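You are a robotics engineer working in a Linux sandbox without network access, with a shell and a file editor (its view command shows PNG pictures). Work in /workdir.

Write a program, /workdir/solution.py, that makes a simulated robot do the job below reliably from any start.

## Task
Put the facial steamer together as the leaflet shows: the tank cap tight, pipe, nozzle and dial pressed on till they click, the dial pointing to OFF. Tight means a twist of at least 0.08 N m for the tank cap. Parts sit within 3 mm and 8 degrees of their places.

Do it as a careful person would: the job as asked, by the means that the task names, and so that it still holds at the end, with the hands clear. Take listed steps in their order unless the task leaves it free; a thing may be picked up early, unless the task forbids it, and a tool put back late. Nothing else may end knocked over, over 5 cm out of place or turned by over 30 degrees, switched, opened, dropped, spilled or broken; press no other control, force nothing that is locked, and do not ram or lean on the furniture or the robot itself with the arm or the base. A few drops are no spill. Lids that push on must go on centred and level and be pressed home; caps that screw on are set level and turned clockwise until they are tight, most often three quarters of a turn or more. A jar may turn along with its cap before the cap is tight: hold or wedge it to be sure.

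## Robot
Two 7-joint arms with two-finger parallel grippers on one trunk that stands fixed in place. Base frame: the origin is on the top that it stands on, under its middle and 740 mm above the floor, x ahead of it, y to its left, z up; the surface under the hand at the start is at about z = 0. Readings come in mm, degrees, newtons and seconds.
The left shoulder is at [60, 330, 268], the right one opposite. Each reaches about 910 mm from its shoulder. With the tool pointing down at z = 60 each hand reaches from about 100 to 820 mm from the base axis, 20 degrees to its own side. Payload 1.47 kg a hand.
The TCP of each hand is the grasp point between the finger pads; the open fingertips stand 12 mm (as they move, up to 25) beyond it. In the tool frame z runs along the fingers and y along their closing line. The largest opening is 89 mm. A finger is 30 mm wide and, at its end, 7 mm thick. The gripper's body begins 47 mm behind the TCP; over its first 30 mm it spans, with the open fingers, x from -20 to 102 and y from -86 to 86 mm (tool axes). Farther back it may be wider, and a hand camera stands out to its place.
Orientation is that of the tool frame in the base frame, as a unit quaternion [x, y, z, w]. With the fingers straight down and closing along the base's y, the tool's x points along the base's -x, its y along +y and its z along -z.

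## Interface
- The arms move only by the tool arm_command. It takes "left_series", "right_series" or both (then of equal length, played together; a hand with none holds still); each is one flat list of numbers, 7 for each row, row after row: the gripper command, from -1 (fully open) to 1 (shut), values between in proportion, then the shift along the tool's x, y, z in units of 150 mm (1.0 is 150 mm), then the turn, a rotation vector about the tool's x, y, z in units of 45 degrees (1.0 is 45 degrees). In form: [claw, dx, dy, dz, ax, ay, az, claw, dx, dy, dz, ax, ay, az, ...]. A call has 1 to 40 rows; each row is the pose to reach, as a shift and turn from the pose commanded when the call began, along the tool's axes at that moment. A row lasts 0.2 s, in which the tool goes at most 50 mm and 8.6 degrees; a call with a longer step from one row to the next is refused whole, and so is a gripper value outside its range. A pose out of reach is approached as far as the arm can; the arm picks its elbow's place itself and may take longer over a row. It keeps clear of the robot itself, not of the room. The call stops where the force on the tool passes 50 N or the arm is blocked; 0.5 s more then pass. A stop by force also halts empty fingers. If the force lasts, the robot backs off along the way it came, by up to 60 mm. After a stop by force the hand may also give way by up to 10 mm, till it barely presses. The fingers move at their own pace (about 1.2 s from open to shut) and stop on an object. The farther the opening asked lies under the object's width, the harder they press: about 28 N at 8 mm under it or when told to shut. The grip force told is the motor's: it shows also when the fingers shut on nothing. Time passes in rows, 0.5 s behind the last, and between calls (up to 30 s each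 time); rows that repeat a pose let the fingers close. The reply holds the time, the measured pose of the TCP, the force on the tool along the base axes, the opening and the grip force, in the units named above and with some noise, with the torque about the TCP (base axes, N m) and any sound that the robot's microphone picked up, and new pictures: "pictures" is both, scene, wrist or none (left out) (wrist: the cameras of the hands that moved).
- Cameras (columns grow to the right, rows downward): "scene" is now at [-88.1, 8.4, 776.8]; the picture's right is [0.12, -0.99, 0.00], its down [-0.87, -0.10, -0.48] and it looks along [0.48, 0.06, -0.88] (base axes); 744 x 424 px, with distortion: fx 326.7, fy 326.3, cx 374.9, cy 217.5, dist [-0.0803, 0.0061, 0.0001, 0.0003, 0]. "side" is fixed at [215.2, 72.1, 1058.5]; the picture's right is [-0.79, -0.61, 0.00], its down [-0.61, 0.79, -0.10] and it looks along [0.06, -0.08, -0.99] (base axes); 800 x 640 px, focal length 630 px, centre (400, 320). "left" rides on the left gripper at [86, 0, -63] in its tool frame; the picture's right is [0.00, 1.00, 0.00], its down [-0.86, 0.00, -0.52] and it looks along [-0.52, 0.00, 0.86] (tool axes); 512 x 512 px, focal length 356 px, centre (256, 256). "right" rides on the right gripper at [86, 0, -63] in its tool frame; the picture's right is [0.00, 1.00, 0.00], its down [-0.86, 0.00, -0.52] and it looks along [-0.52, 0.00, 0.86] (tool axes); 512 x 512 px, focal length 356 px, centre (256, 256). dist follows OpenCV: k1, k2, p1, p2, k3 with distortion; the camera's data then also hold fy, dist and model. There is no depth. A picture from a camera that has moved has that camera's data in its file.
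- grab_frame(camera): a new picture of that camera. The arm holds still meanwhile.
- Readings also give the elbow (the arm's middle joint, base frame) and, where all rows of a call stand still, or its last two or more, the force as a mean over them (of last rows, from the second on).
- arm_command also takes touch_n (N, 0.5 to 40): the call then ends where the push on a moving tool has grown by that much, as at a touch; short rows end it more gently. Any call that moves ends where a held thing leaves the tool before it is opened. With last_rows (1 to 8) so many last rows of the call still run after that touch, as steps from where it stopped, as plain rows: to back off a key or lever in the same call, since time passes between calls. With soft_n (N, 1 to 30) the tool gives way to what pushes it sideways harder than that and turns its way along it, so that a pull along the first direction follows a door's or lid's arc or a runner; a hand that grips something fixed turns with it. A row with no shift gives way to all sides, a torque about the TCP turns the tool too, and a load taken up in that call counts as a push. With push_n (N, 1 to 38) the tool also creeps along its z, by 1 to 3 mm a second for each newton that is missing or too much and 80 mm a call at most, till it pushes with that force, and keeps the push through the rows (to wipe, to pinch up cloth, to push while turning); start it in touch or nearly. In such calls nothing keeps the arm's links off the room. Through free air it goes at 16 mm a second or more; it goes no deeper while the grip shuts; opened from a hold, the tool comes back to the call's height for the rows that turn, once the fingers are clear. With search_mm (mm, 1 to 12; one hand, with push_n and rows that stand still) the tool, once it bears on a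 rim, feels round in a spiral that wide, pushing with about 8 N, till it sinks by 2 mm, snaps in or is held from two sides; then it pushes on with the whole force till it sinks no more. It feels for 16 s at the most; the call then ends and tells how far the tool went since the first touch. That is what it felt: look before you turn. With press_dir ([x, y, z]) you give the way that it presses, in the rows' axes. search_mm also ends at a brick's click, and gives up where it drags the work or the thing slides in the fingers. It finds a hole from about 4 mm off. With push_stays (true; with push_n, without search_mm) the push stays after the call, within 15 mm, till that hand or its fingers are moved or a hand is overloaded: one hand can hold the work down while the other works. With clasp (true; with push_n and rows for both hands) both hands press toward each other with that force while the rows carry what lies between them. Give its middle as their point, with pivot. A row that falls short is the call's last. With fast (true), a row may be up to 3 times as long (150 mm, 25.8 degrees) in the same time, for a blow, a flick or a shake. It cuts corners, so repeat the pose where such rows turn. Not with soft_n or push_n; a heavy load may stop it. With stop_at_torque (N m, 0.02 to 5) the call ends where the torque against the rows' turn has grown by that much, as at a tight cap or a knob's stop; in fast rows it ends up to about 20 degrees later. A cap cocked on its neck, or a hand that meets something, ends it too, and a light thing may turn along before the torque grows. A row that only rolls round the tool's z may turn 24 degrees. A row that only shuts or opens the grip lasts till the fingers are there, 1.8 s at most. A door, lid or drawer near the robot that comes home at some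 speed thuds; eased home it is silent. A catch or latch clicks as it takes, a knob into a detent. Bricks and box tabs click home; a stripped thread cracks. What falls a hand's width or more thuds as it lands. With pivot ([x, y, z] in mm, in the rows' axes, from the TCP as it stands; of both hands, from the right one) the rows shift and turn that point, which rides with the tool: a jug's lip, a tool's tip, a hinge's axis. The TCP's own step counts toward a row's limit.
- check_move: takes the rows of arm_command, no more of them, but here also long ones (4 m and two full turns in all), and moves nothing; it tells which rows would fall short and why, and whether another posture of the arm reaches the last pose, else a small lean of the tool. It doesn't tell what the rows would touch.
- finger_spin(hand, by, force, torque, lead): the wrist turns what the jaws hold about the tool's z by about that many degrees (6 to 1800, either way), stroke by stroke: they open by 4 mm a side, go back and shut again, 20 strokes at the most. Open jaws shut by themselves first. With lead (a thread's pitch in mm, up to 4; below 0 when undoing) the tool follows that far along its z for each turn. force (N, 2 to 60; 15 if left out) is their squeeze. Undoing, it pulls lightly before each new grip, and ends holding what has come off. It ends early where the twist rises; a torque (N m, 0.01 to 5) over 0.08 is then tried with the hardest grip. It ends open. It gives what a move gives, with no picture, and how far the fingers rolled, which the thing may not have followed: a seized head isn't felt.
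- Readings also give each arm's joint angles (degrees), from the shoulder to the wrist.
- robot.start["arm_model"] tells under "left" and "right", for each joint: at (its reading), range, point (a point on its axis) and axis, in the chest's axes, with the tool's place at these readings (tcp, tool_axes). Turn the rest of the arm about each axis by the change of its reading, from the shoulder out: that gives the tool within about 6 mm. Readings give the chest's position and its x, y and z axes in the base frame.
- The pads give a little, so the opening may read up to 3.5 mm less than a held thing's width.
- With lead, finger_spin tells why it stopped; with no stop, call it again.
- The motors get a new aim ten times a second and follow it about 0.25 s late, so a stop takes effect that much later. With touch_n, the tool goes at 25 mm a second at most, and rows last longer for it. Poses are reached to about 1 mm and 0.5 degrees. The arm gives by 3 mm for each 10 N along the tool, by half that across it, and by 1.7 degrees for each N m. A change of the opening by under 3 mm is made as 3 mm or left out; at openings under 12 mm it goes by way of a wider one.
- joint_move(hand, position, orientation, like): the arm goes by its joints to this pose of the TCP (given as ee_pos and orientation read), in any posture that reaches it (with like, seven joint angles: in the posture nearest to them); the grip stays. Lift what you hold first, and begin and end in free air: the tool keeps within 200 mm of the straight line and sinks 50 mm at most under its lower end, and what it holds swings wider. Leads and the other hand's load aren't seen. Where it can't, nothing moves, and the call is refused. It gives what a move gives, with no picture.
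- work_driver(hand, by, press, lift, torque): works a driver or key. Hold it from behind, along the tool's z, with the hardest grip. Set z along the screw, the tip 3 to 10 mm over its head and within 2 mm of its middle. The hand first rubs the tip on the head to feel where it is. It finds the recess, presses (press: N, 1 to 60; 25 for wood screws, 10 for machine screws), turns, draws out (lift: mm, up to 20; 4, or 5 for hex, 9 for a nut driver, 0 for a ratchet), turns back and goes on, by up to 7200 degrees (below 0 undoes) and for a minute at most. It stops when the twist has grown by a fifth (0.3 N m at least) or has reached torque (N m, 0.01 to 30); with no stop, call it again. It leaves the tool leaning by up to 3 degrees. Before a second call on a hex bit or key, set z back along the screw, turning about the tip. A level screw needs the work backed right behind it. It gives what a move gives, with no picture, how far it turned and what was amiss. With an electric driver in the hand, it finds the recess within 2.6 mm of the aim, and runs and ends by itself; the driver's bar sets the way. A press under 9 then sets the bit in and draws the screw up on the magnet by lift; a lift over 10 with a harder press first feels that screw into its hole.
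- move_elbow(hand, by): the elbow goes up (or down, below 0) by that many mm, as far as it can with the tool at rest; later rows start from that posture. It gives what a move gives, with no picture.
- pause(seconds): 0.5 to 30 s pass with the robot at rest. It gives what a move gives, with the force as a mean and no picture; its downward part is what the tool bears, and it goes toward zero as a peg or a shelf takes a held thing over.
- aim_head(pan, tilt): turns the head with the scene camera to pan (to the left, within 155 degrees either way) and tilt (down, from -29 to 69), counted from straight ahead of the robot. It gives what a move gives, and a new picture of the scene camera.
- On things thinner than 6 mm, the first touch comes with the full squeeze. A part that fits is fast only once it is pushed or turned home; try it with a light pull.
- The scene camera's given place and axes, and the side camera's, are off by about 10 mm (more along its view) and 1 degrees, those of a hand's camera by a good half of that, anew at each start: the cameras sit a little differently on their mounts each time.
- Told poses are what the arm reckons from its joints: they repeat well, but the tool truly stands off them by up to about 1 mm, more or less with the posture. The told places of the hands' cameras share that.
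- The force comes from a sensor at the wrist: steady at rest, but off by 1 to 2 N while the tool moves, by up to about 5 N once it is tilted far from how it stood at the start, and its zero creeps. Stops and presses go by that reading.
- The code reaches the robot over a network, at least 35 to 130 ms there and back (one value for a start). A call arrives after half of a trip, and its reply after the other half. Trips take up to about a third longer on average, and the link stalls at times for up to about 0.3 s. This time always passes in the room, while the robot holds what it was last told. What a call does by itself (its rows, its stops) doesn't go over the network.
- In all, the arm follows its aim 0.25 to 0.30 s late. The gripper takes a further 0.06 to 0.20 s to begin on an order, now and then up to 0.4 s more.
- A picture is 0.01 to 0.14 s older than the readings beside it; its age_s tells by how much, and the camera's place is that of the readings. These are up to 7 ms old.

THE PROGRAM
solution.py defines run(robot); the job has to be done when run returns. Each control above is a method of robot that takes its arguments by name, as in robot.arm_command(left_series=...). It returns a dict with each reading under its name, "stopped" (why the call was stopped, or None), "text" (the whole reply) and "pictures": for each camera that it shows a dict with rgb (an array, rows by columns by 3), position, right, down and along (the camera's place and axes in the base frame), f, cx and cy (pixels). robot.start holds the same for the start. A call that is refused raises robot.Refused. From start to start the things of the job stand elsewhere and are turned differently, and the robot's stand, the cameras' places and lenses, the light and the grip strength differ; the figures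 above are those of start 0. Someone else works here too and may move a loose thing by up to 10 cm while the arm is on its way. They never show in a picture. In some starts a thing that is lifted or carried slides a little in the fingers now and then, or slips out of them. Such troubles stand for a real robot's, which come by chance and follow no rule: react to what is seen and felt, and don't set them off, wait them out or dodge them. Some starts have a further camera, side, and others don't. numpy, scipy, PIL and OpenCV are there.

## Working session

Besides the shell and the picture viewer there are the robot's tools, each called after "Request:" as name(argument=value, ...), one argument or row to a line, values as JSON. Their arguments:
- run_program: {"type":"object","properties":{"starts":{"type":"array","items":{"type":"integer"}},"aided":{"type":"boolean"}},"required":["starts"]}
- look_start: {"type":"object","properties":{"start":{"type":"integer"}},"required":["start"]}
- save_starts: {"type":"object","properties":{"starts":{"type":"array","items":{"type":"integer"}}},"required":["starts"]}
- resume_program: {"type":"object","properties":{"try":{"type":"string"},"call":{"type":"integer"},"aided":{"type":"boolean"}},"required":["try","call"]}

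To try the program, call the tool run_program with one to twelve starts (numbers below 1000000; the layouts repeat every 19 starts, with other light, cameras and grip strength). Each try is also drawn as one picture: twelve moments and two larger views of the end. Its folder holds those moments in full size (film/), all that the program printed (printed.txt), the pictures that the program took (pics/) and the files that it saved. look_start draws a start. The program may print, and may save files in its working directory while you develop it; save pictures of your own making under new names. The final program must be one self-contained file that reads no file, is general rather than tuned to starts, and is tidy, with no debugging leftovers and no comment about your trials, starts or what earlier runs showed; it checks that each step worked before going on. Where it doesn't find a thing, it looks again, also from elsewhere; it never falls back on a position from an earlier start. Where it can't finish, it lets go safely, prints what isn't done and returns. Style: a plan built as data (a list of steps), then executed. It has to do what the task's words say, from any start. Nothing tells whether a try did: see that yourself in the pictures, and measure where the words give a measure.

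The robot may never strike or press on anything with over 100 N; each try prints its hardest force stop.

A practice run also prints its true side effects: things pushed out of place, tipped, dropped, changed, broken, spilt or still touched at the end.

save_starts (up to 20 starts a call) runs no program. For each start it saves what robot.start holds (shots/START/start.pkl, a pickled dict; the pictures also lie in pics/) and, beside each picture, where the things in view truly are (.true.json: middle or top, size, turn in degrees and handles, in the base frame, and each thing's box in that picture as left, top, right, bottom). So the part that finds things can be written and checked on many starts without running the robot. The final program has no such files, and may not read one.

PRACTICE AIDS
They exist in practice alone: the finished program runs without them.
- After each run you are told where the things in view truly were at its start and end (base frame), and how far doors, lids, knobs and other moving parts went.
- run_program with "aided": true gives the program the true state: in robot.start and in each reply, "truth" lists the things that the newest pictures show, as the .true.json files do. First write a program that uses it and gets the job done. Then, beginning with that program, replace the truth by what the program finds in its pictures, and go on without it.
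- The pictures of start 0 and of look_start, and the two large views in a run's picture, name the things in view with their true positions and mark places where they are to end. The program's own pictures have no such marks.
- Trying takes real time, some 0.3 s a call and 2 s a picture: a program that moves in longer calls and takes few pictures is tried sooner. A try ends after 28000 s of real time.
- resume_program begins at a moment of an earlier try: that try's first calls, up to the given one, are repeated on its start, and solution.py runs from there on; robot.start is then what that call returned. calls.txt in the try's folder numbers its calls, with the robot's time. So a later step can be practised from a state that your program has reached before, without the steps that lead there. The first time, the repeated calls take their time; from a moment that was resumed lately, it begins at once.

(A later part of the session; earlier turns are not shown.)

View /workdir/dev/m0.png

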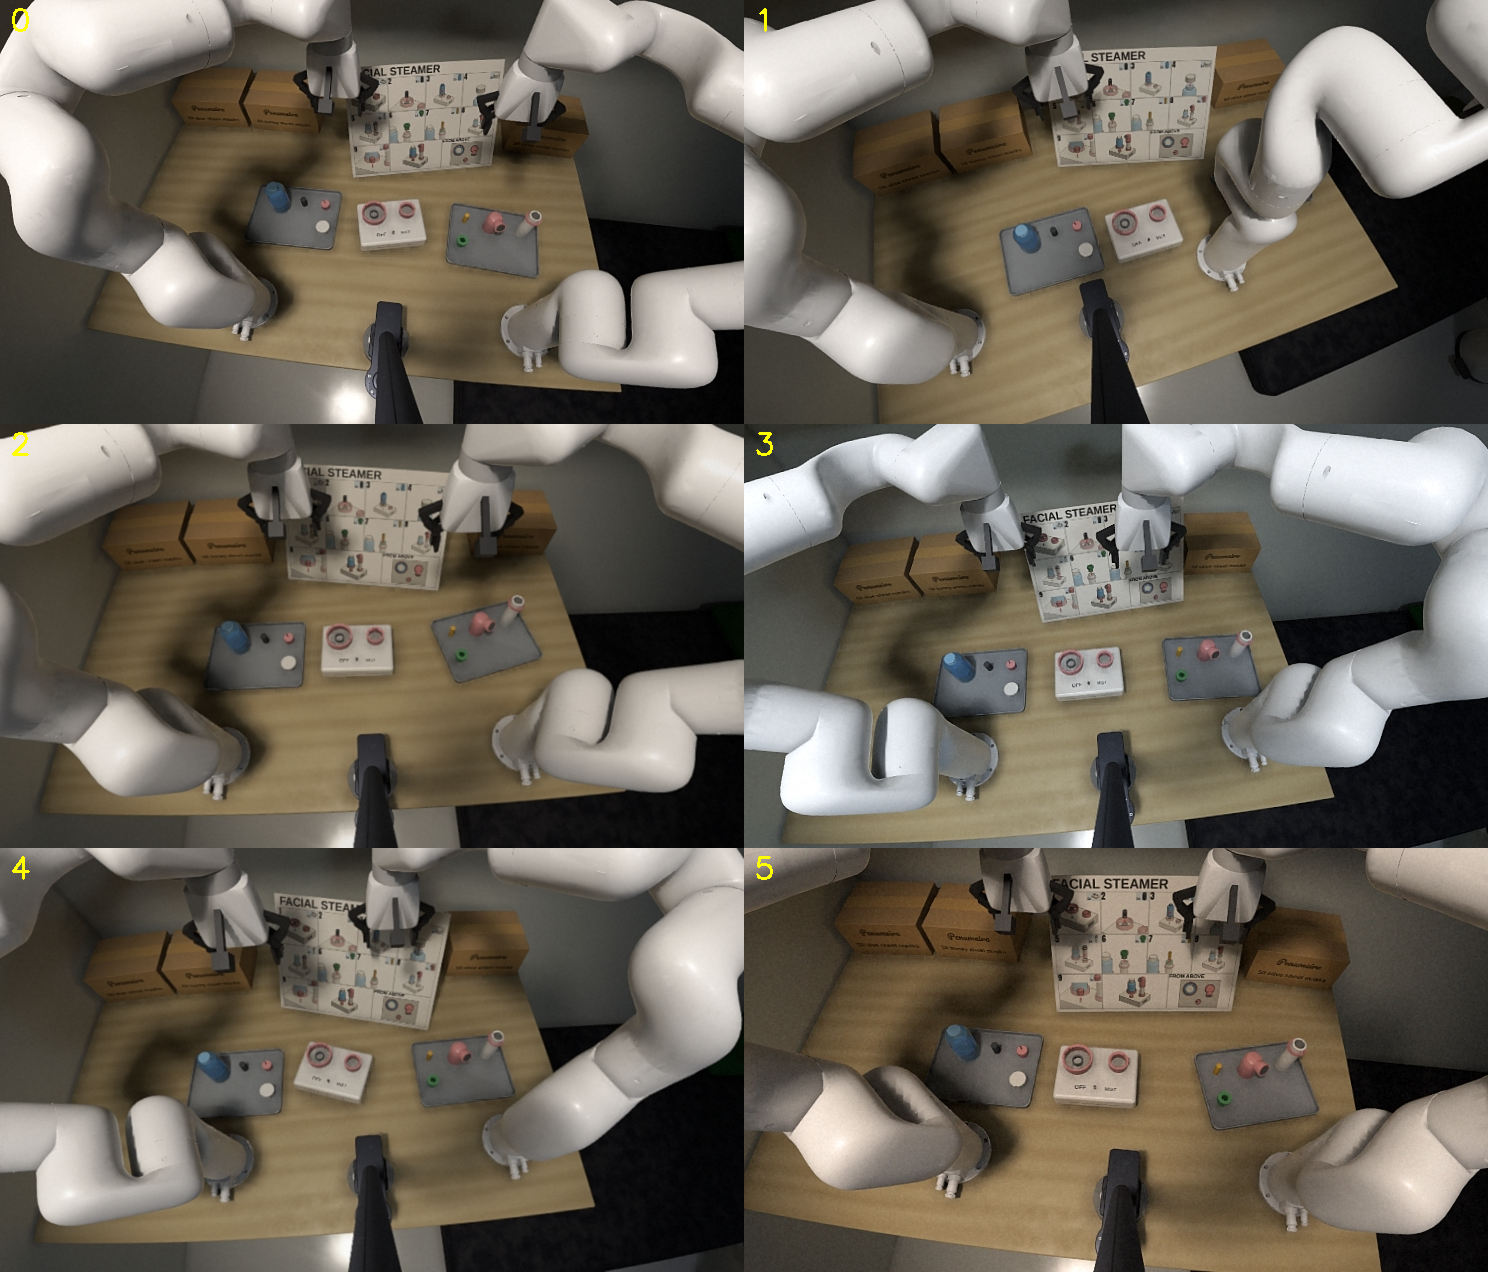

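View /workdir/dev/m1.png

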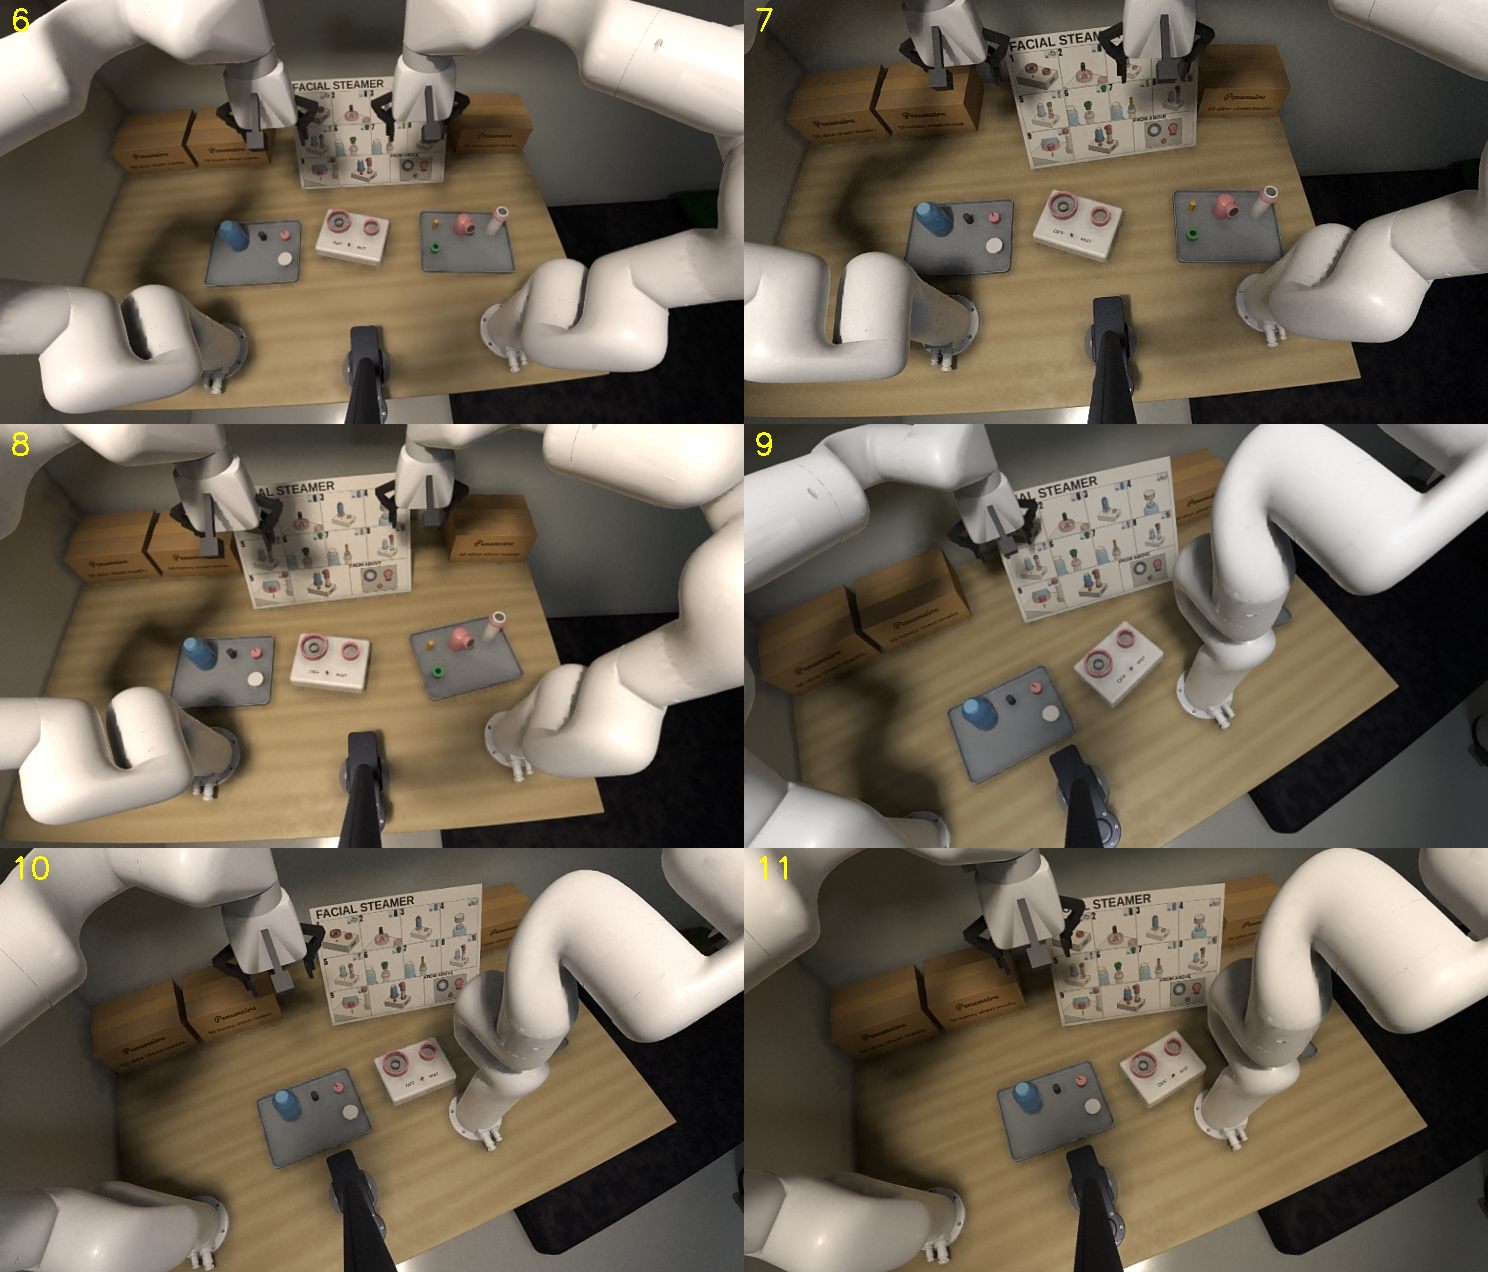

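```bash
cd /workdir; cat > dev/lib.py <<'E'
import math, time
import numpy as np
import cv2
from scipy.spatial.transform import Rotation as Rot

def down(yaw=0.0):
    """Fingers straight down, turned by yaw about the base z."""
    return Rot.from_euler('z', yaw, degrees=True) * Rot.from_quat([0, 1, 0, 0])

def claw_for(width):
    return float(np.clip(1 - 2 * width / 89.0, -1, 1))

class Arm:
    def __init__(s, robot, side):
        s.r, s.side = robot, side
        s.claw = -1.0
        s.take(robot.start)
        s.p, s.R = s.mp.copy(), s.mR
    def take(s, rep):
        s.rep = rep
        s.mp = np.array(rep[s.side + '_ee_pos'], float)
        s.mR = Rot.from_quat(rep[s.side + '_orientation'])
        s.F = np.array(rep[s.side + '_force'], float)
        s.T = np.array(rep[s.side + '_ft_torque'], float)
        s.w = rep[s.side + '_width']
        s.q = rep[s.side + '_joint angles']
    def rows(s, poses):
        out = []
        for c, p, R in poses:
            d = s.R.inv().apply(np.asarray(p) - s.p) / 150
            a = (s.R.inv() * R).as_rotvec(degrees=True) / 45
            out += [c, *d, *a]
        return [float(x) for x in out]
    def send(s, poses, **kw):
        rep = s.r.arm_command(**{s.side + '_series': s.rows(poses)}, **kw)
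        s.take(rep)
        s.claw = poses[-1][0]
        if rep['stopped'] or kw.get('push_n') or kw.get('soft_n'):
            s.p, s.R = s.mp.copy(), s.mR
        else:
            s.p, s.R = np.array(poses[-1][1], float), poses[-1][2]
        return rep
    def move(s, p=None, R=None, claw=None, step=40, turn=8, hold=0, **kw):
        p = s.p if p is None else np.array(p, float)
        R = s.R if R is None else R
        claw = s.claw if claw is None else claw
        rv = (s.R.inv() * R).as_rotvec(degrees=True)
        n = max(1, math.ceil(np.linalg.norm(p - s.p) / step), math.ceil(np.linalg.norm(rv) / turn))
        poses = [(claw, s.p + (p - s.p) * (i + 1) / n, s.R * Rot.from_rotvec(rv * (i + 1) / n, degrees=True)) for i in range(n)]
        poses += [poses[-1]] * hold
        while poses:
            rep = s.send(poses[:40], **(kw if len(poses) <= 40 else {k: v for k, v in kw.items() if k != 'pictures'}))
            poses = poses[40:]
            if rep['stopped']: break
        return rep
    def cam_pose(s, target, dist, yaw, pitch):
        """Tool pose whose camera looks at target from dist; pitch is the angle of the view below level."""
        along = np.array([math.cos(math.radians(pitch)) * math.cos(math.radians(yaw)), math.cos(math.radians(pitch)) * math.sin(math.radians(yaw)), -math.sin(math.radians(pitch))])
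        R = down(yaw) * Rot.from_euler('y', -(58.9 - pitch), degrees=True)
        cam = np.array(target) - along * dist
        return cam - R.apply([86, 0, -63]), R
E
cat > dev/e1.py <<'E'
def run(robot):
    L, R = Arm(robot, 'left'), Arm(robot, 'right')
    T = {t['name']: t for t in robot.start['truth']} if isinstance(robot.start['truth'], list) else robot.start['truth']
    print(robot.start['truth'])
    print([m for m in dir(robot) if not m.startswith('__')])
    lf = T['steamer leaflet']
    c = np.array(lf['centre']); yaw = lf['yaw'] + 90
    u = np.array([-math.sin(math.radians(yaw)), math.cos(math.radians(yaw)), 0])
    f = np.array([math.cos(math.radians(yaw)), math.sin(math.radians(yaw)), 0])
    R.move([300, -330, 330])
    for dy, dz in [(0,0),(130, 70), (30, 70), (-60,70),(-140, 70), (-140, -10), (-60,-10),(30, -10), (130, -10), (130,-80),(0,-80),(-130,-80)]:
        tgt = c + u * dy + np.array([0, 0, dz]) + f * dz * 0.45
        p, Q = L.cam_pose(tgt, 330 if dy==0 and dz==0 else 190, yaw, 35)
        rep = L.move(p, Q, hold=2, pictures='wrist')
        print(rep['text'])
E
cat dev/lib.py dev/e1.py > solution.py; python3 -c "
exec(open('dev/lib.py').read())
R=down(0)*Rot.from_euler('y',-(58.9-35),degrees=True); print(R.apply([-0.5164,0,0.8564]))
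R=down(0)*Rot.from_euler('y',(58.9-35),degrees=True); print(R.apply([-0.5164,0,0.8564]))"
```

```text
[ 0.819084    0.         -0.57375197]
[ 0.12515749  0.         -0.9921822 ]
```

Request:
run_program(
  starts=[0],
  aided=true,
)

```text
start 0: the program ran to its end; ended at 22 s after 13 calls; force stops 0; side effects: none; picture: runs/002_start0/film.png
truly, at the start (base frame, mm): steamer body middle [299.0, 13.0, 32.0], turned -78.0 degrees; charcoal filter middle [345.0, 257.0, 19.0], turned -90.0 degrees; water tank middle [335.0, 322.0, 53.0], turned -90.0 degrees; aroma basket middle [271.0, -175.0, 18.0], turned -95.0 degrees; aroma wick middle [340.0, -186.0, 23.0], turned -95.0 degrees; tank cap middle [275.0, 192.0, 13.0], turned -90.0 degrees; steam pipe middle [321.0, -340.0, 54.0], turned -95.0 degrees; swivel nozzle middle [320.0, -257.0, 41.0], turned -75.0 degrees; dial knob middle [345.0, 197.0, 13.0], turned -150.0 degrees; steamer leaflet middle [590.0, -49.0, 133.0], turned -77.0 degrees; right steamer tray middle [293.0, -262.0, 7.0], turned -95.0 degrees; left steamer tray middle [305.0, 277.0, 7.0], turned -90.0 degrees; honey stock carton middle [690.0, 375.0, 55.0], turned -91.0 degrees; olive stock carton middle [690.0, -430.0, 55.0], turned -92.0 degrees
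truly, at the end (base frame, mm): steamer body middle [299.0, 13.0, 32.0], turned -78.0 degrees; charcoal filter middle [345.0, 257.0, 19.0], turned -90.0 degrees; water tank middle [335.0, 322.0, 53.0], turned -90.0 degrees; aroma basket middle [271.0, -175.0, 18.0], turned -95.0 degrees; aroma wick middle [340.0, -186.0, 23.0], turned -95.0 degrees; tank cap middle [275.0, 192.0, 13.0], turned -90.0 degrees; steam pipe middle [321.0, -340.0, 54.0], turned -95.0 degrees; swivel nozzle middle [320.0, -257.0, 41.0], turned -75.0 degrees; dial knob middle [345.0, 197.0, 13.0], turned -150.0 degrees; steamer leaflet middle [590.0, -49.0, 133.0], turned -77.0 degrees; right steamer tray middle [293.0, -262.0, 7.0], turned -95.0 degrees; olive stock carton middle [690.0, -430.0, 55.0], turned -92.0 degrees
.972, 0.024, 0.204]
left_force: [0.2, -0.1, -0.1]
left_mean force: [-0.06, -0.33, -0.47]
left_ft_torque: [0.03, 0.03, 0.02]
left_width: 88.8
left_finger_force: 0.1
left_joint angles: [44.8, 1.4, -9.1, 136.4, -35.5, 31.0, -102.2]
left_elbow: [108.1, 294.1, 559.9]
right_ee_pos: [299.8, -330.1, 330.4]
right_orientation: [0.001, 1.0, -0.001, 0.0]
right_force: [0.1, 0.1, 0.0]
right_mean force: [-0.02, 0.06, -0.12]
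right_ft_torque: [-0.01, 0.02, -0.01]
right_width: 88.8
right_finger_force: 0.0
right_joint angles: [61.8, -63.0, -31.8, 135.7, -28.7, 101.8, -140.2]
right_elbow: [-29.1, -555.2, 441.0]
left joints allow a turn about the tool's z of: [70.0, -270.0]
chest position: [-0.1, -0.1, 268.1]
chest axes: [[1.0, 0.0, 0.0], [0.0, 1.0, 0.0], [0.0, 0.0, 1.0]]
head pan, tilt: [6.7, 61.3]
t: 20.1
left_ee_pos: [499.2, -46.1, 138.8]
left_orientation: [-0.112, 0.972, 0.024, 0.204]
left_force: [0.2, 0.0, 0.0]
left_mean force: [0.45, -0.26, 0.07]
left_ft_torque: [0.01, 0.03, 0.01]
left_width: 88.8
left_finger_force: 0.0
left_joint angles: [53.4, 19.4, -8.0, 112.2, -28.3, 39.6, -100.2]
left_elbow: [153.2, 217.0, 526.8]
right_ee_pos: [299.8, -330.1, 330.4]
right_orientation: [0.001, 1.0, -0.001, 0.0]
right_force: [0.1, 0.1, -0.1]
right_mean force: [0.0, 0.06, -0.1]
right_ft_torque: [-0.01, 0.02, 0.0]
right_width: 88.8
right_finger_force: 0.0
right_joint angles: [61.8, -63.0, -31.8, 135.7, -28.7, 101.8, -140.2]
right_elbow: [-29.1, -555.2, 441.0]
left joints allow a turn about the tool's z of: [80.0, -330.0]
chest position: [-0.1, -0.1, 268.1]
chest axes: [[1.0, 0.0, 0.0], [0.0, 1.0, 0.0], [0.0, 0.0, 1.0]]
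head pan, tilt: [6.7, 61.3]
t: 21.9
left_ee_pos: [528.5, -172.8, 138.9]
left_orientation: [-0.112, 0.972, 0.024, 0.204]
left_force: [0.0, -0.1, -0.3]
left_mean force: [0.15, -0.6, 0.05]
left_ft_torque: [0.02, -0.02, 0.02]
left_width: 88.8
left_finger_force: 0.1
left_joint angles: [55.5, 41.1, -3.7, 77.5, -23.9, 53.9, -101.1]
left_elbow: [194.1, 140.9, 453.9]
right_ee_pos: [299.8, -330.1, 330.4]
right_orientation: [0.001, 1.0, -0.001, 0.0]
right_force: [0.2, 0.0, 0.0]
right_mean force: [0.03, 0.05, -0.09]
right_ft_torque: [0.01, 0.03, 0.0]
right_width: 88.8
right_finger_force: 0.1
right_joint angles: [61.8, -63.0, -31.8, 135.7, -28.7, 101.8, -140.2]
right_elbow: [-29.1, -555.2, 441.0]
left joints allow a turn about the tool's z of: [80.0, -310.0]
chest position: [-0.1, -0.1, 268.1]
chest axes: [[1.0, 0.0, 0.0], [0.0, 1.0, 0.0], [0.0, 0.0, 1.0]]
head pan, tilt: [6.7, 61.3]
```

```bash
cd /workdir; ls runs/002_start0 runs/002_start0/pics runs/002_start0/film; head -c 3500 runs/002_start0/printed.txt; cat runs/002_start0/calls.txt | cut -c1-200; cat > dev/mont.py <<'E'
import sys,cv2,numpy as np
out=sys.argv[1]; cols=int(sys.argv[2]); opts=sys.argv[3]; fs=sys.argv[4:]
ims=[]
for f in fs:
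    im=cv2.imread(f)
    if 'r' in opts: im=im[::-1,::-1].copy()
    if 'b' in opts: im=np.clip(255*(im/255.)**0.7,0,255).astype(np.uint8)
    if 'h' in opts: im=cv2.resize(im,None,fx=.7,fy=.7,interpolation=cv2.INTER_AREA)
    if '2' in opts: im=cv2.resize(im,None,fx=2,fy=2,interpolation=cv2.INTER_CUBIC)
    cv2.putText(im,f.split('/')[-1][:-4],(5,14),0,.5,(0,255,255),1)
    ims.append(im)
h=max(i.shape[0] for i in ims); w=max(i.shape[1] for i in ims)
rows=(len(ims)+cols-1)//cols
M=np.zeros((rows*h,cols*w,3),np.uint8)
for k,i in enumerate(ims): M[k//cols*h:k//cols*h+i.shape[0],k%cols*w:k%cols*w+i.shape[1]]=i
cv2.imwrite(out,M)
E
python3 dev/mont.py dev/a.png 3 rb $(ls runs/002_start0/pics/*left.png | head -7 | tail -6);python3 dev/mont.py dev/b.png 3 rb $(ls runs/002_start0/pics/*left.png | tail -6)
```

```text
runs/002_start0:
calls.txt
film
film.png
pics
printed.txt
solution.py

runs/002_start0/film:
00_0s.png
01_0s.png
02_6s.png
03_6s.png
04_6s.png
05_12s.png
06_12s.png
07_18s.png
08_18s.png
09_18s.png
10_22s.png
11_22s.png

runs/002_start0/pics:
000_left.json
000_left.png
000_right.json
000_right.png
000_scene.json
000_scene.png
000_side.json
000_side.png
002_left.json
002_left.png
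003_left.json
003_left.png
005_left.json
005_left.png
006_left.json
006_left.png
007_left.json
007_left.png
008_left.json
008_left.png
010_left.json
010_left.png
011_left.json
011_left.png
012_left.json
012_left.png
013_left.json
013_left.png
015_left.json
015_left.png
016_left.json
016_left.png
[{'name': 'steamer body', 'centre': [299.0, 13.0, 32.0], 'size': [170.0, 125.0, 63.0], 'yaw': -78.0, 'tilt': 0, 'foot_top_z': [0.0, 63.0]}, {'name': 'charcoal filter', 'centre': [345.0, 257.0, 19.0], 'size': [16.0, 16.0, 30.0], 'yaw': -90.0, 'tilt': 0, 'foot_top_z': [4.0, 34.0]}, {'name': 'water tank', 'centre': [335.0, 322.0, 53.0], 'size': [52.0, 52.0, 98.0], 'yaw': -90.0, 'tilt': 0, 'foot_top_z': [4.0, 102.0]}, {'name': 'aroma basket', 'centre': [271.0, -175.0, 18.0], 'size': [29.0, 29.0, 28.0], 'yaw': -95.0, 'tilt': 0, 'foot_top_z': [4.0, 32.0]}, {'name': 'aroma wick', 'centre': [340.0, -186.0, 23.0], 'size': [12.0, 12.0, 37.0], 'yaw': -95.0, 'tilt': 0, 'foot_top_z': [4.0, 41.0]}, {'name': 'tank cap', 'centre': [275.0, 192.0, 13.0], 'size': [36.0, 36.0, 17.0], 'yaw': -90.0, 'tilt': 0, 'foot_top_z': [4.0, 21.0]}, {'name': 'steam pipe', 'centre': [321.0, -340.0, 54.0], 'size': [40.0, 40.0, 100.0], 'yaw': -95.0, 'tilt': 0, 'foot_top_z': [4.0, 104.0]}, {'name': 'swivel nozzle', 'centre': [320.0, -257.0, 41.0], 'size': [40.0, 58.0, 74.0], 'yaw': -75.0, 'tilt': 0, 'foot_top_z': [4.0, 78.0]}, {'name': 'dial knob', 'centre': [345.0, 197.0, 13.0], 'size': [24.0, 24.0, 17.0], 'yaw': -150.0, 'tilt': 0, 'foot_top_z': [4.0, 21.0]}, {'name': 'steamer leaflet', 'centre': [590.0, -49.0, 133.0], 'size': [420.0, 193.0, 265.0], 'yaw': -77.0, 'tilt': 0, 'foot_top_z': [0.0, 265.0]}, {'name': 'right steamer tray', 'centre': [293.0, -262.0, 7.0], 'size': [240.0, 180.0, 14.0], 'yaw': -95.0, 'tilt':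 0, 'foot_top_z': [0.0, 14.0]}, {'name': 'left steamer tray', 'centre': [305.0, 277.0, 7.0], 'size': [240.0, 180.0, 14.0], 'yaw': -90.0, 'tilt': 0, 'foot_top_z': [0.0, 14.0]}, {'name': 'honey stock carton', 'centre': [690.0, 375.0, 55.0], 'size': [220.0, 160.0, 110.0], 'yaw': -91.0, 'tilt': 0, 'foot_top_z': [0.0, 110.0]}, {'name': 'olive stock carton', 'centre': [690.0, -430.0, 55.0], 'size': [220.0, 160.0, 110.0], 'yaw': -92.0, 'tilt': 0, 'foot_top_z': [0.0, 110.0]}]
['Refused', '_answer', '_n', 'start']
t: 3.8
left_ee_pos: [428.2, -86.1, 299.2]
left_orientation: [-0.111, 0.972, 0.025, 0.206]
left_force: [-0.1, 0.0, -0.1]
left_mean force: [0.25, -0.38, 0.12]
left_ft_torque: [0.01, -0.02, -0.01]
left_width: 88.8
left_finger_force: 0.0
left_joint angles: [50.8, 7.8, 6.6, 100.2, -25.7, 66.0, -100.4]
left_elbow: [113.1, 255.2, 550.8]
right_ee_pos: [299.9, -329.7, 330.5]
right_orientation: [0.001, 1.0, -0.001, 0.0]
right_force: [0.1, 0.1, 0.0]
right_mean force: [0.14, 0.08, -0.01]
right_ft_torque: [-0.01, 0.01, 0.0]
right_width: 88.8
right_finger_force: 0.2
right_joint angles: [61.9, -63.0, -31.8, 135.7, -28.6, 101.8, -140.1]
right_elbow: [-29.1, -555.2, 441.0]
left joints allow a turn about the tool's z of: [70.0, -270.0]
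chest position: [-0.1, -0.1, 268.1]
chest axes: [[1.0, 0.0, 0.0], [0.0, 1.0, 0.0], [0.0, 0.0, 1.0]]
head pan, tilt: [6.7, 61.3]
t: 5.8
left_ee_pos: [541.5, 73.4, 289.2]
left_orientation: [-0.111, 0.972, 0.024, 0.206]
left_force: [0.1, -0.2, -0.1]
left_mean force: [0.23, 0.05, -0.05]
left_ft_torque: [0.03, 0.01, 0.02]
left_width: 88.8
left_finger_force: 0.0
left_joint angles: [37.0, 0.9, -3.1, 112.0, -21.9, 52.5, -121.8]
left_elbow: [106.9, 297.9, 560.0]
right_ee_pos: [300.0, -329.6, 330.5]
right_orientation: [0.001, 1.0, -0.001, 0.0]
right_force: [0.1, 0.1, 0.0]
right_mean force: [0.12, 0.0, -0.05]
right_ft_torque: [-0.01, 0.02, -0.01]
right_width: 88.8
right_finger_force: 0.1
right_joint angles: [61.9, -62.9, -31.8, 135.7, -28.6, 101.8, -140.1]
ri1 1.6 s arm_command
2 3.8 s arm_command
3 5.8 s arm_command
4 7.5 s arm_command
5 9.1 s arm_command
6 10.3 s arm_command
7 11.9 s arm_command
8 13.4 s arm_command
9 15.0 s arm_command
10 16.7 s arm_command
11 18.1 s arm_command
12 20.1 s arm_command
13 21.9 s arm_command
```

View /workdir/dev/a.png

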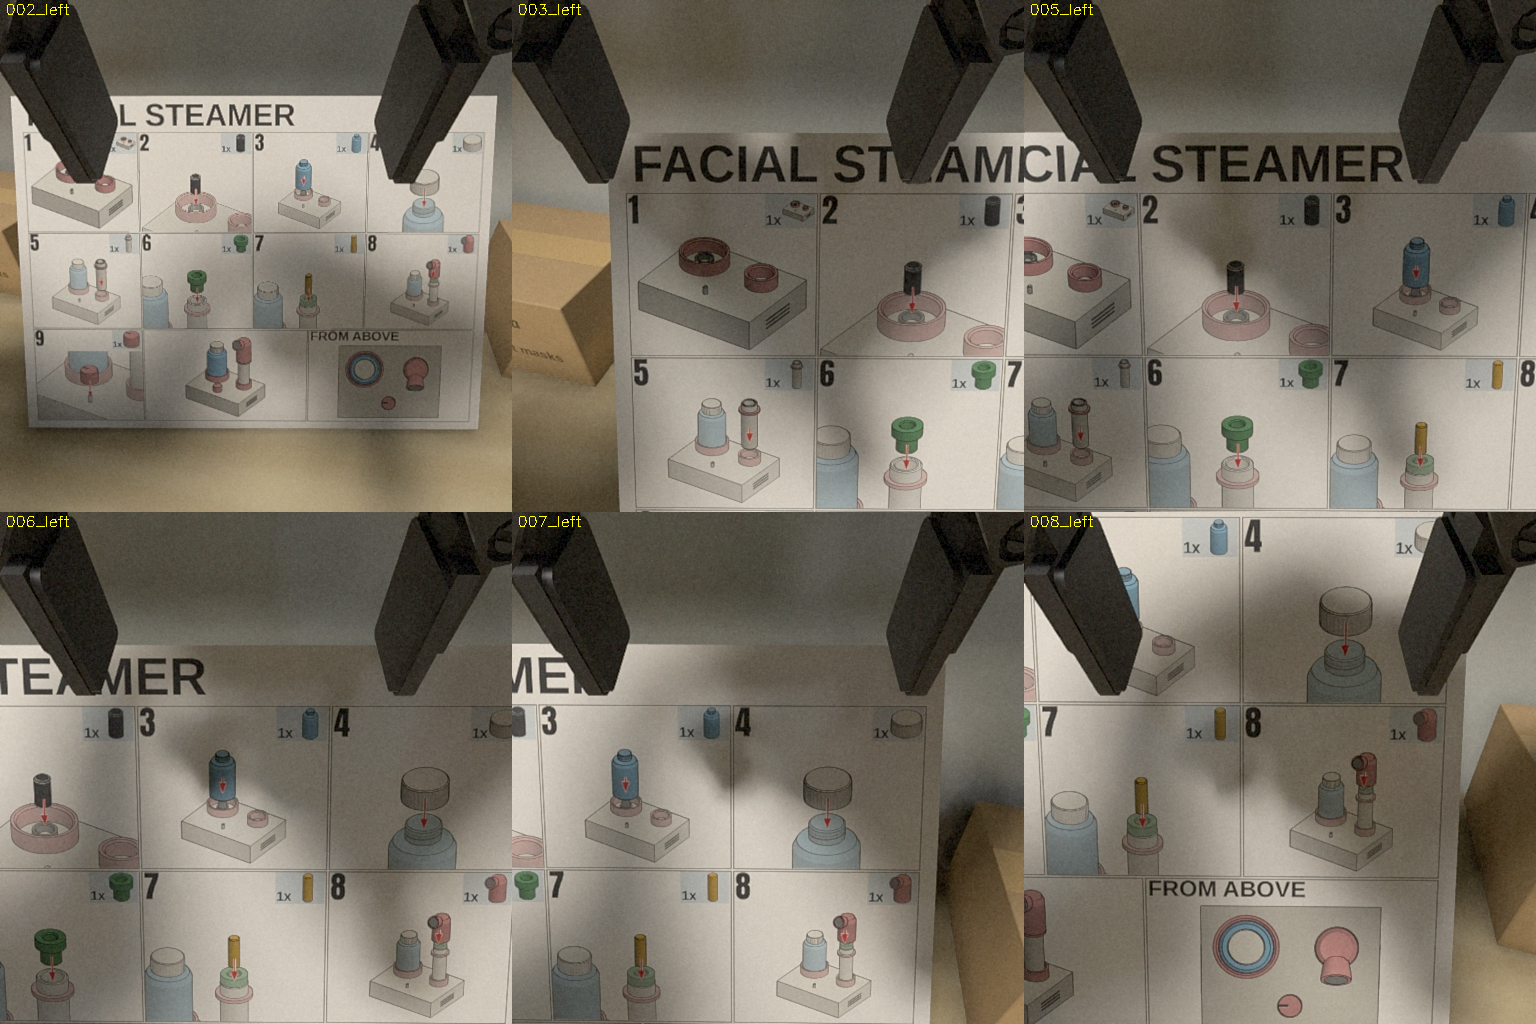

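View /workdir/dev/b.png

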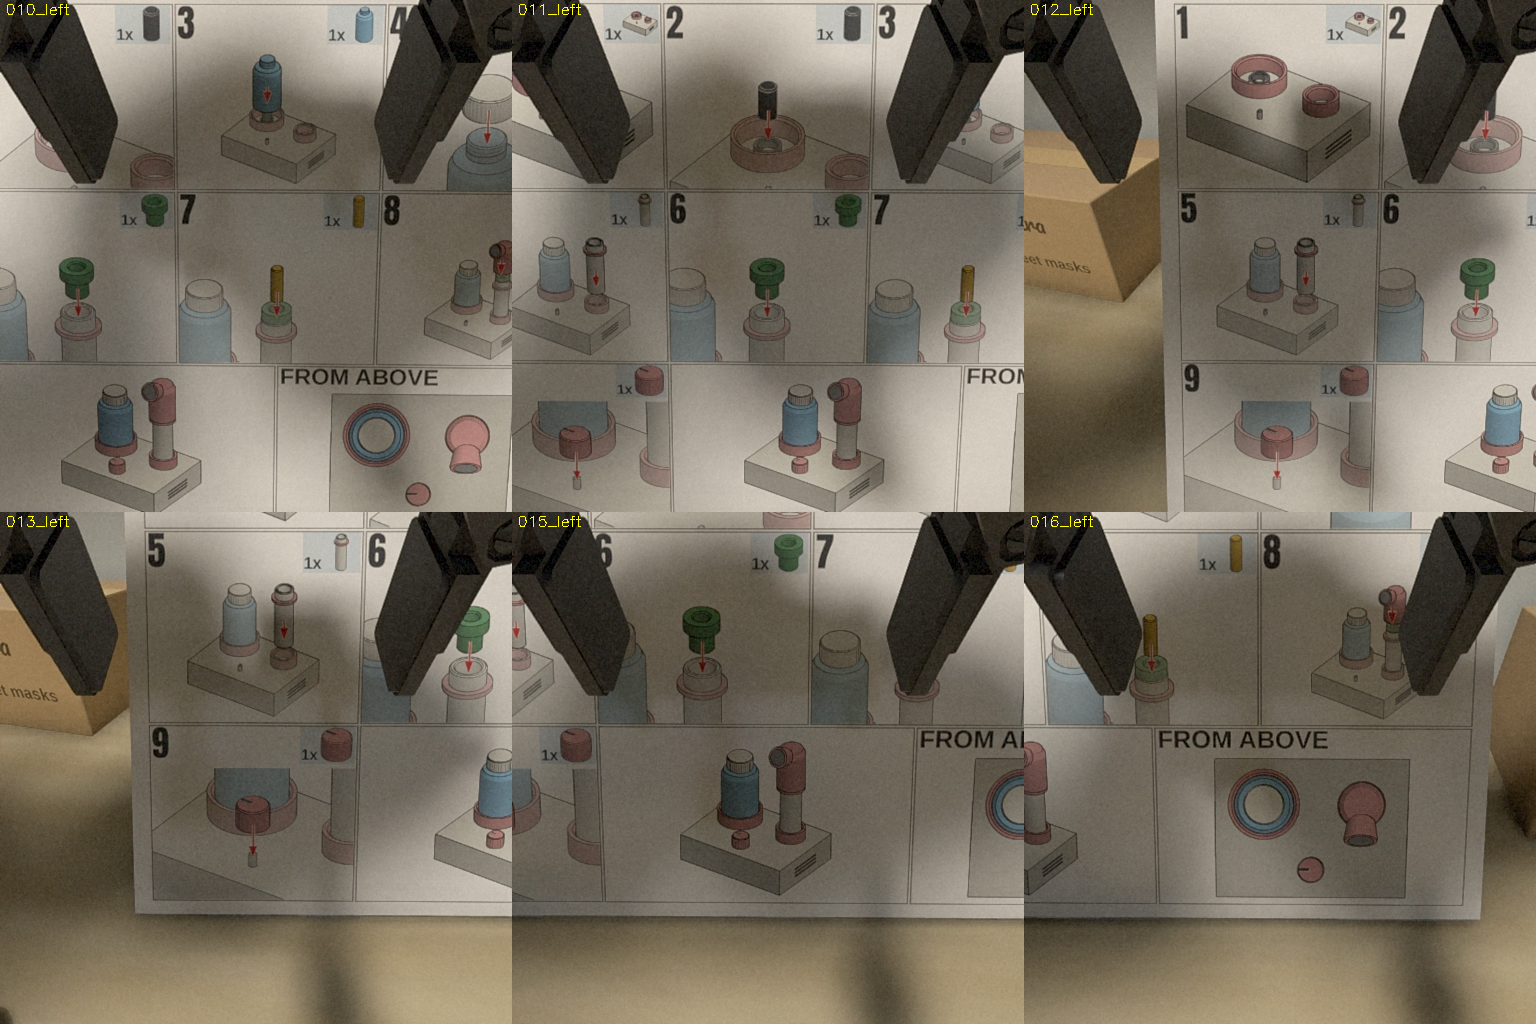

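```bash
cd /workdir; cat > dev/e2.py <<'E'
def run(robot):
    L, R = Arm(robot, 'left'), Arm(robot, 'right')
    R.move([300, -330, 330])
    def look(A, tgt, dist, yaw, pitch):
        p, Q = A.cam_pose(tgt, dist, yaw, pitch)
        rep = A.move(p, Q, hold=2, pictures='wrist')
        print(np.round(p), A.mp, A.q, rep['stopped'])
    look(L, [300, 13, 50], 260, 0, 58.9)
    look(L, [300, 13, 50], 220, 0, 89.9)
    look(L, [315, 55, 50], 150, 0, 89.9)
    look(L, [330, -25, 50], 150, 0, 89.9)
    look(L, [260, 5, 50], 140, 0, 89.9)
    look(L, [280, 5, 50], 160, 0, 40)
    look(L, [300, 250, 50], 330, 0, 58.9)
    look(L, [335, 322, 80], 180, 0, 89.9)
    look(L, [335, 322, 60], 200, 0, 35)
    look(L, [335, 230, 60], 200, 0, 45)
    look(L, [335, 220, 20], 180, 0, 45)
    look(L, [310, 200, 20], 180, 0, 89.9)
    L.move([300, 300, 300], down())
    look(R, [320, -260, 50], 300, 0, 58.9)
    look(R, [320, -320, 80], 180, 0, 89.9)
    look(R, [320, -300, 60], 210, 0, 35)
    look(R, [310, -180, 30], 190, 0, 40)
    look(R, [310, -180, 30], 170, 0, 89.9)
    R.move([300,-180,300])
    look(R, [320, -257, 50], 220, -70, 35)
    R.move([300, -300, 300], down())
E
cat dev/lib.py dev/e2.py > solution.py
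```

```text
(no output)
```

Request:
run_program(
  starts=[0],
  aided=true,
)

```text
start 0: the program ran to its end; ended at 46 s after 22 calls; force stops 0; side effects: none; picture: runs/003_start0/film.png
truly, at the start (base frame, mm): steamer body middle [299.0, 13.0, 32.0], turned -78.0 degrees; charcoal filter middle [345.0, 257.0, 19.0], turned -90.0 degrees; water tank middle [335.0, 322.0, 53.0], turned -90.0 degrees; aroma basket middle [271.0, -175.0, 18.0], turned -95.0 degrees; aroma wick middle [340.0, -186.0, 23.0], turned -95.0 degrees; tank cap middle [275.0, 192.0, 13.0], turned -90.0 degrees; steam pipe middle [321.0, -340.0, 54.0], turned -95.0 degrees; swivel nozzle middle [320.0, -257.0, 41.0], turned -75.0 degrees; dial knob middle [345.0, 197.0, 13.0], turned -150.0 degrees; steamer leaflet middle [590.0, -49.0, 133.0], turned -77.0 degrees; right steamer tray middle [293.0, -262.0, 7.0], turned -95.0 degrees; left steamer tray middle [305.0, 277.0, 7.0], turned -90.0 degrees; honey stock carton middle [690.0, 375.0, 55.0], turned -91.0 degrees; olive stock carton middle [690.0, -430.0, 55.0], turned -92.0 degrees
truly, at the end (base frame, mm): steamer body middle [299.0, 13.0, 32.0], turned -78.0 degrees; charcoal filter middle [345.0, 257.0, 19.0], turned -90.0 degrees; water tank middle [335.0, 322.0, 53.0], turned -90.0 degrees; aroma basket middle [271.0, -175.0, 18.0], turned -95.0 degrees; aroma wick middle [340.0, -186.0, 23.0], turned -95.0 degrees; tank cap middle [275.0, 192.0, 13.0], turned -90.0 degrees; steam pipe middle [321.0, -340.0, 54.0], turned -95.0 degrees; swivel nozzle middle [320.0, -257.0, 41.0], turned -75.0 degrees; dial knob middle [345.0, 197.0, 13.0], turned -150.0 degrees; left steamer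 tray middle [305.0, 277.0, 7.0], turned -90.0 degrees; right steamer tray middle [293.0, -262.0, 7.0], turned -95.0 degrees; steamer leaflet middle [590.0, -49.0, 133.0], turned -77.0 degrees
[252.  13. 210.] [251.6  13.  209.6] [51.5, -18.0, 6.9, 138.3, 2.5, 59.7, -123.3] None
[341.  13. 172.] [341.   13.1 171.7] [43.1, 13.6, -5.4, 109.9, 19.9, 82.5, -149.8] None
[356.  55. 102.] [355.4  54.9 101.4] [39.7, 17.5, -6.4, 116.8, 19.3, 73.5, -157.1] None
[371. -25. 102.] [371.4 -25.1 101.7] [43.8, 27.6, -4.9, 101.6, 21.8, 77.0, -151.0] None
[301.   5.  92.] [300.4   5.1  91.5] [45.5, 16.3, -3.0, 120.6, 23.0, 68.6, -150.9] None
[259.   5. 121.] [259.5   4.4 121.5] [52.8, -11.5, 12.0, 151.2, -26.4, 34.5, -94.0] None
[216. 250. 270.] [215.1 249.7 269.2] [52.9, -67.9, -14.4, 154.6, -13.3, 92.7, -133.3] None
[376. 322. 162.] [375.7 322.1 161.3] [99.9, -8.3, -97.1, 126.4, -5.4, 83.6, -172.6] None
[275. 322. 152.] [280.9 322.2 152.7] [45.8, -107.6, -47.4, 181.2, -62.1, 91.8, -135.8] None
[292. 230. 161.] [298.1 229.5 160.9] [78.8, -73.1, -47.7, 165.9, -56.1, 78.9, -109.8] None
[306. 220. 107.] [309.2 220.5 105.5] [81.1, -65.5, -61.1, 168.3, -68.5, 68.1, -105.6] None
[351. 200. 102.] [353.5 199.8  98.7] [120.7, -59.0, -93.6, 126.0, -36.3, 87.8, -124.5] None
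[ 251. -260.  244.] [ 250.7 -259.6  243.8] [61.4, -67.4, -26.9, 155.6, -24.7, 89.5, -129.3] None
[ 361. -320.  162.] [ 361.5 -319.8  161.5] [93.0, -30.3, -84.5, 128.2, -20.9, 88.1, -155.3] None
[ 252. -300.  158.] [ 259.  -301.1  158.3] [60.6, -116.0, -40.5, 181.3, -58.6, 103.9, -124.5] None
[ 266. -180.  120.] [ 271.1 -181.2  120.4] [93.7, -72.3, -54.7, 171.1, -68.8, 77.1, -90.1] None
[ 351. -180.  102.] [ 354.3 -180.9   96.4] [124.4, -68.8, -91.6, 123.3, -41.7, 92.9, -117.2] None
[ 294. -186.  153.] [ 300.5 -186.8  151.5] [95.5, -32.2, -47.1, 149.7, -40.2, 76.6, -36.6] None
```

```bash
cd /workdir; python3 dev/mont.py dev/a.png 3 rb $(ls runs/003_start0/pics/*left.png | head -7 | tail -6);python3 dev/mont.py dev/b.png 3 rb $(ls runs/003_start0/pics/*left.png | tail -6); python3 dev/mont.py dev/c.png 3 rb $(ls runs/003_start0/pics/*right.png | tail -6)
```

```text
(no output)
```

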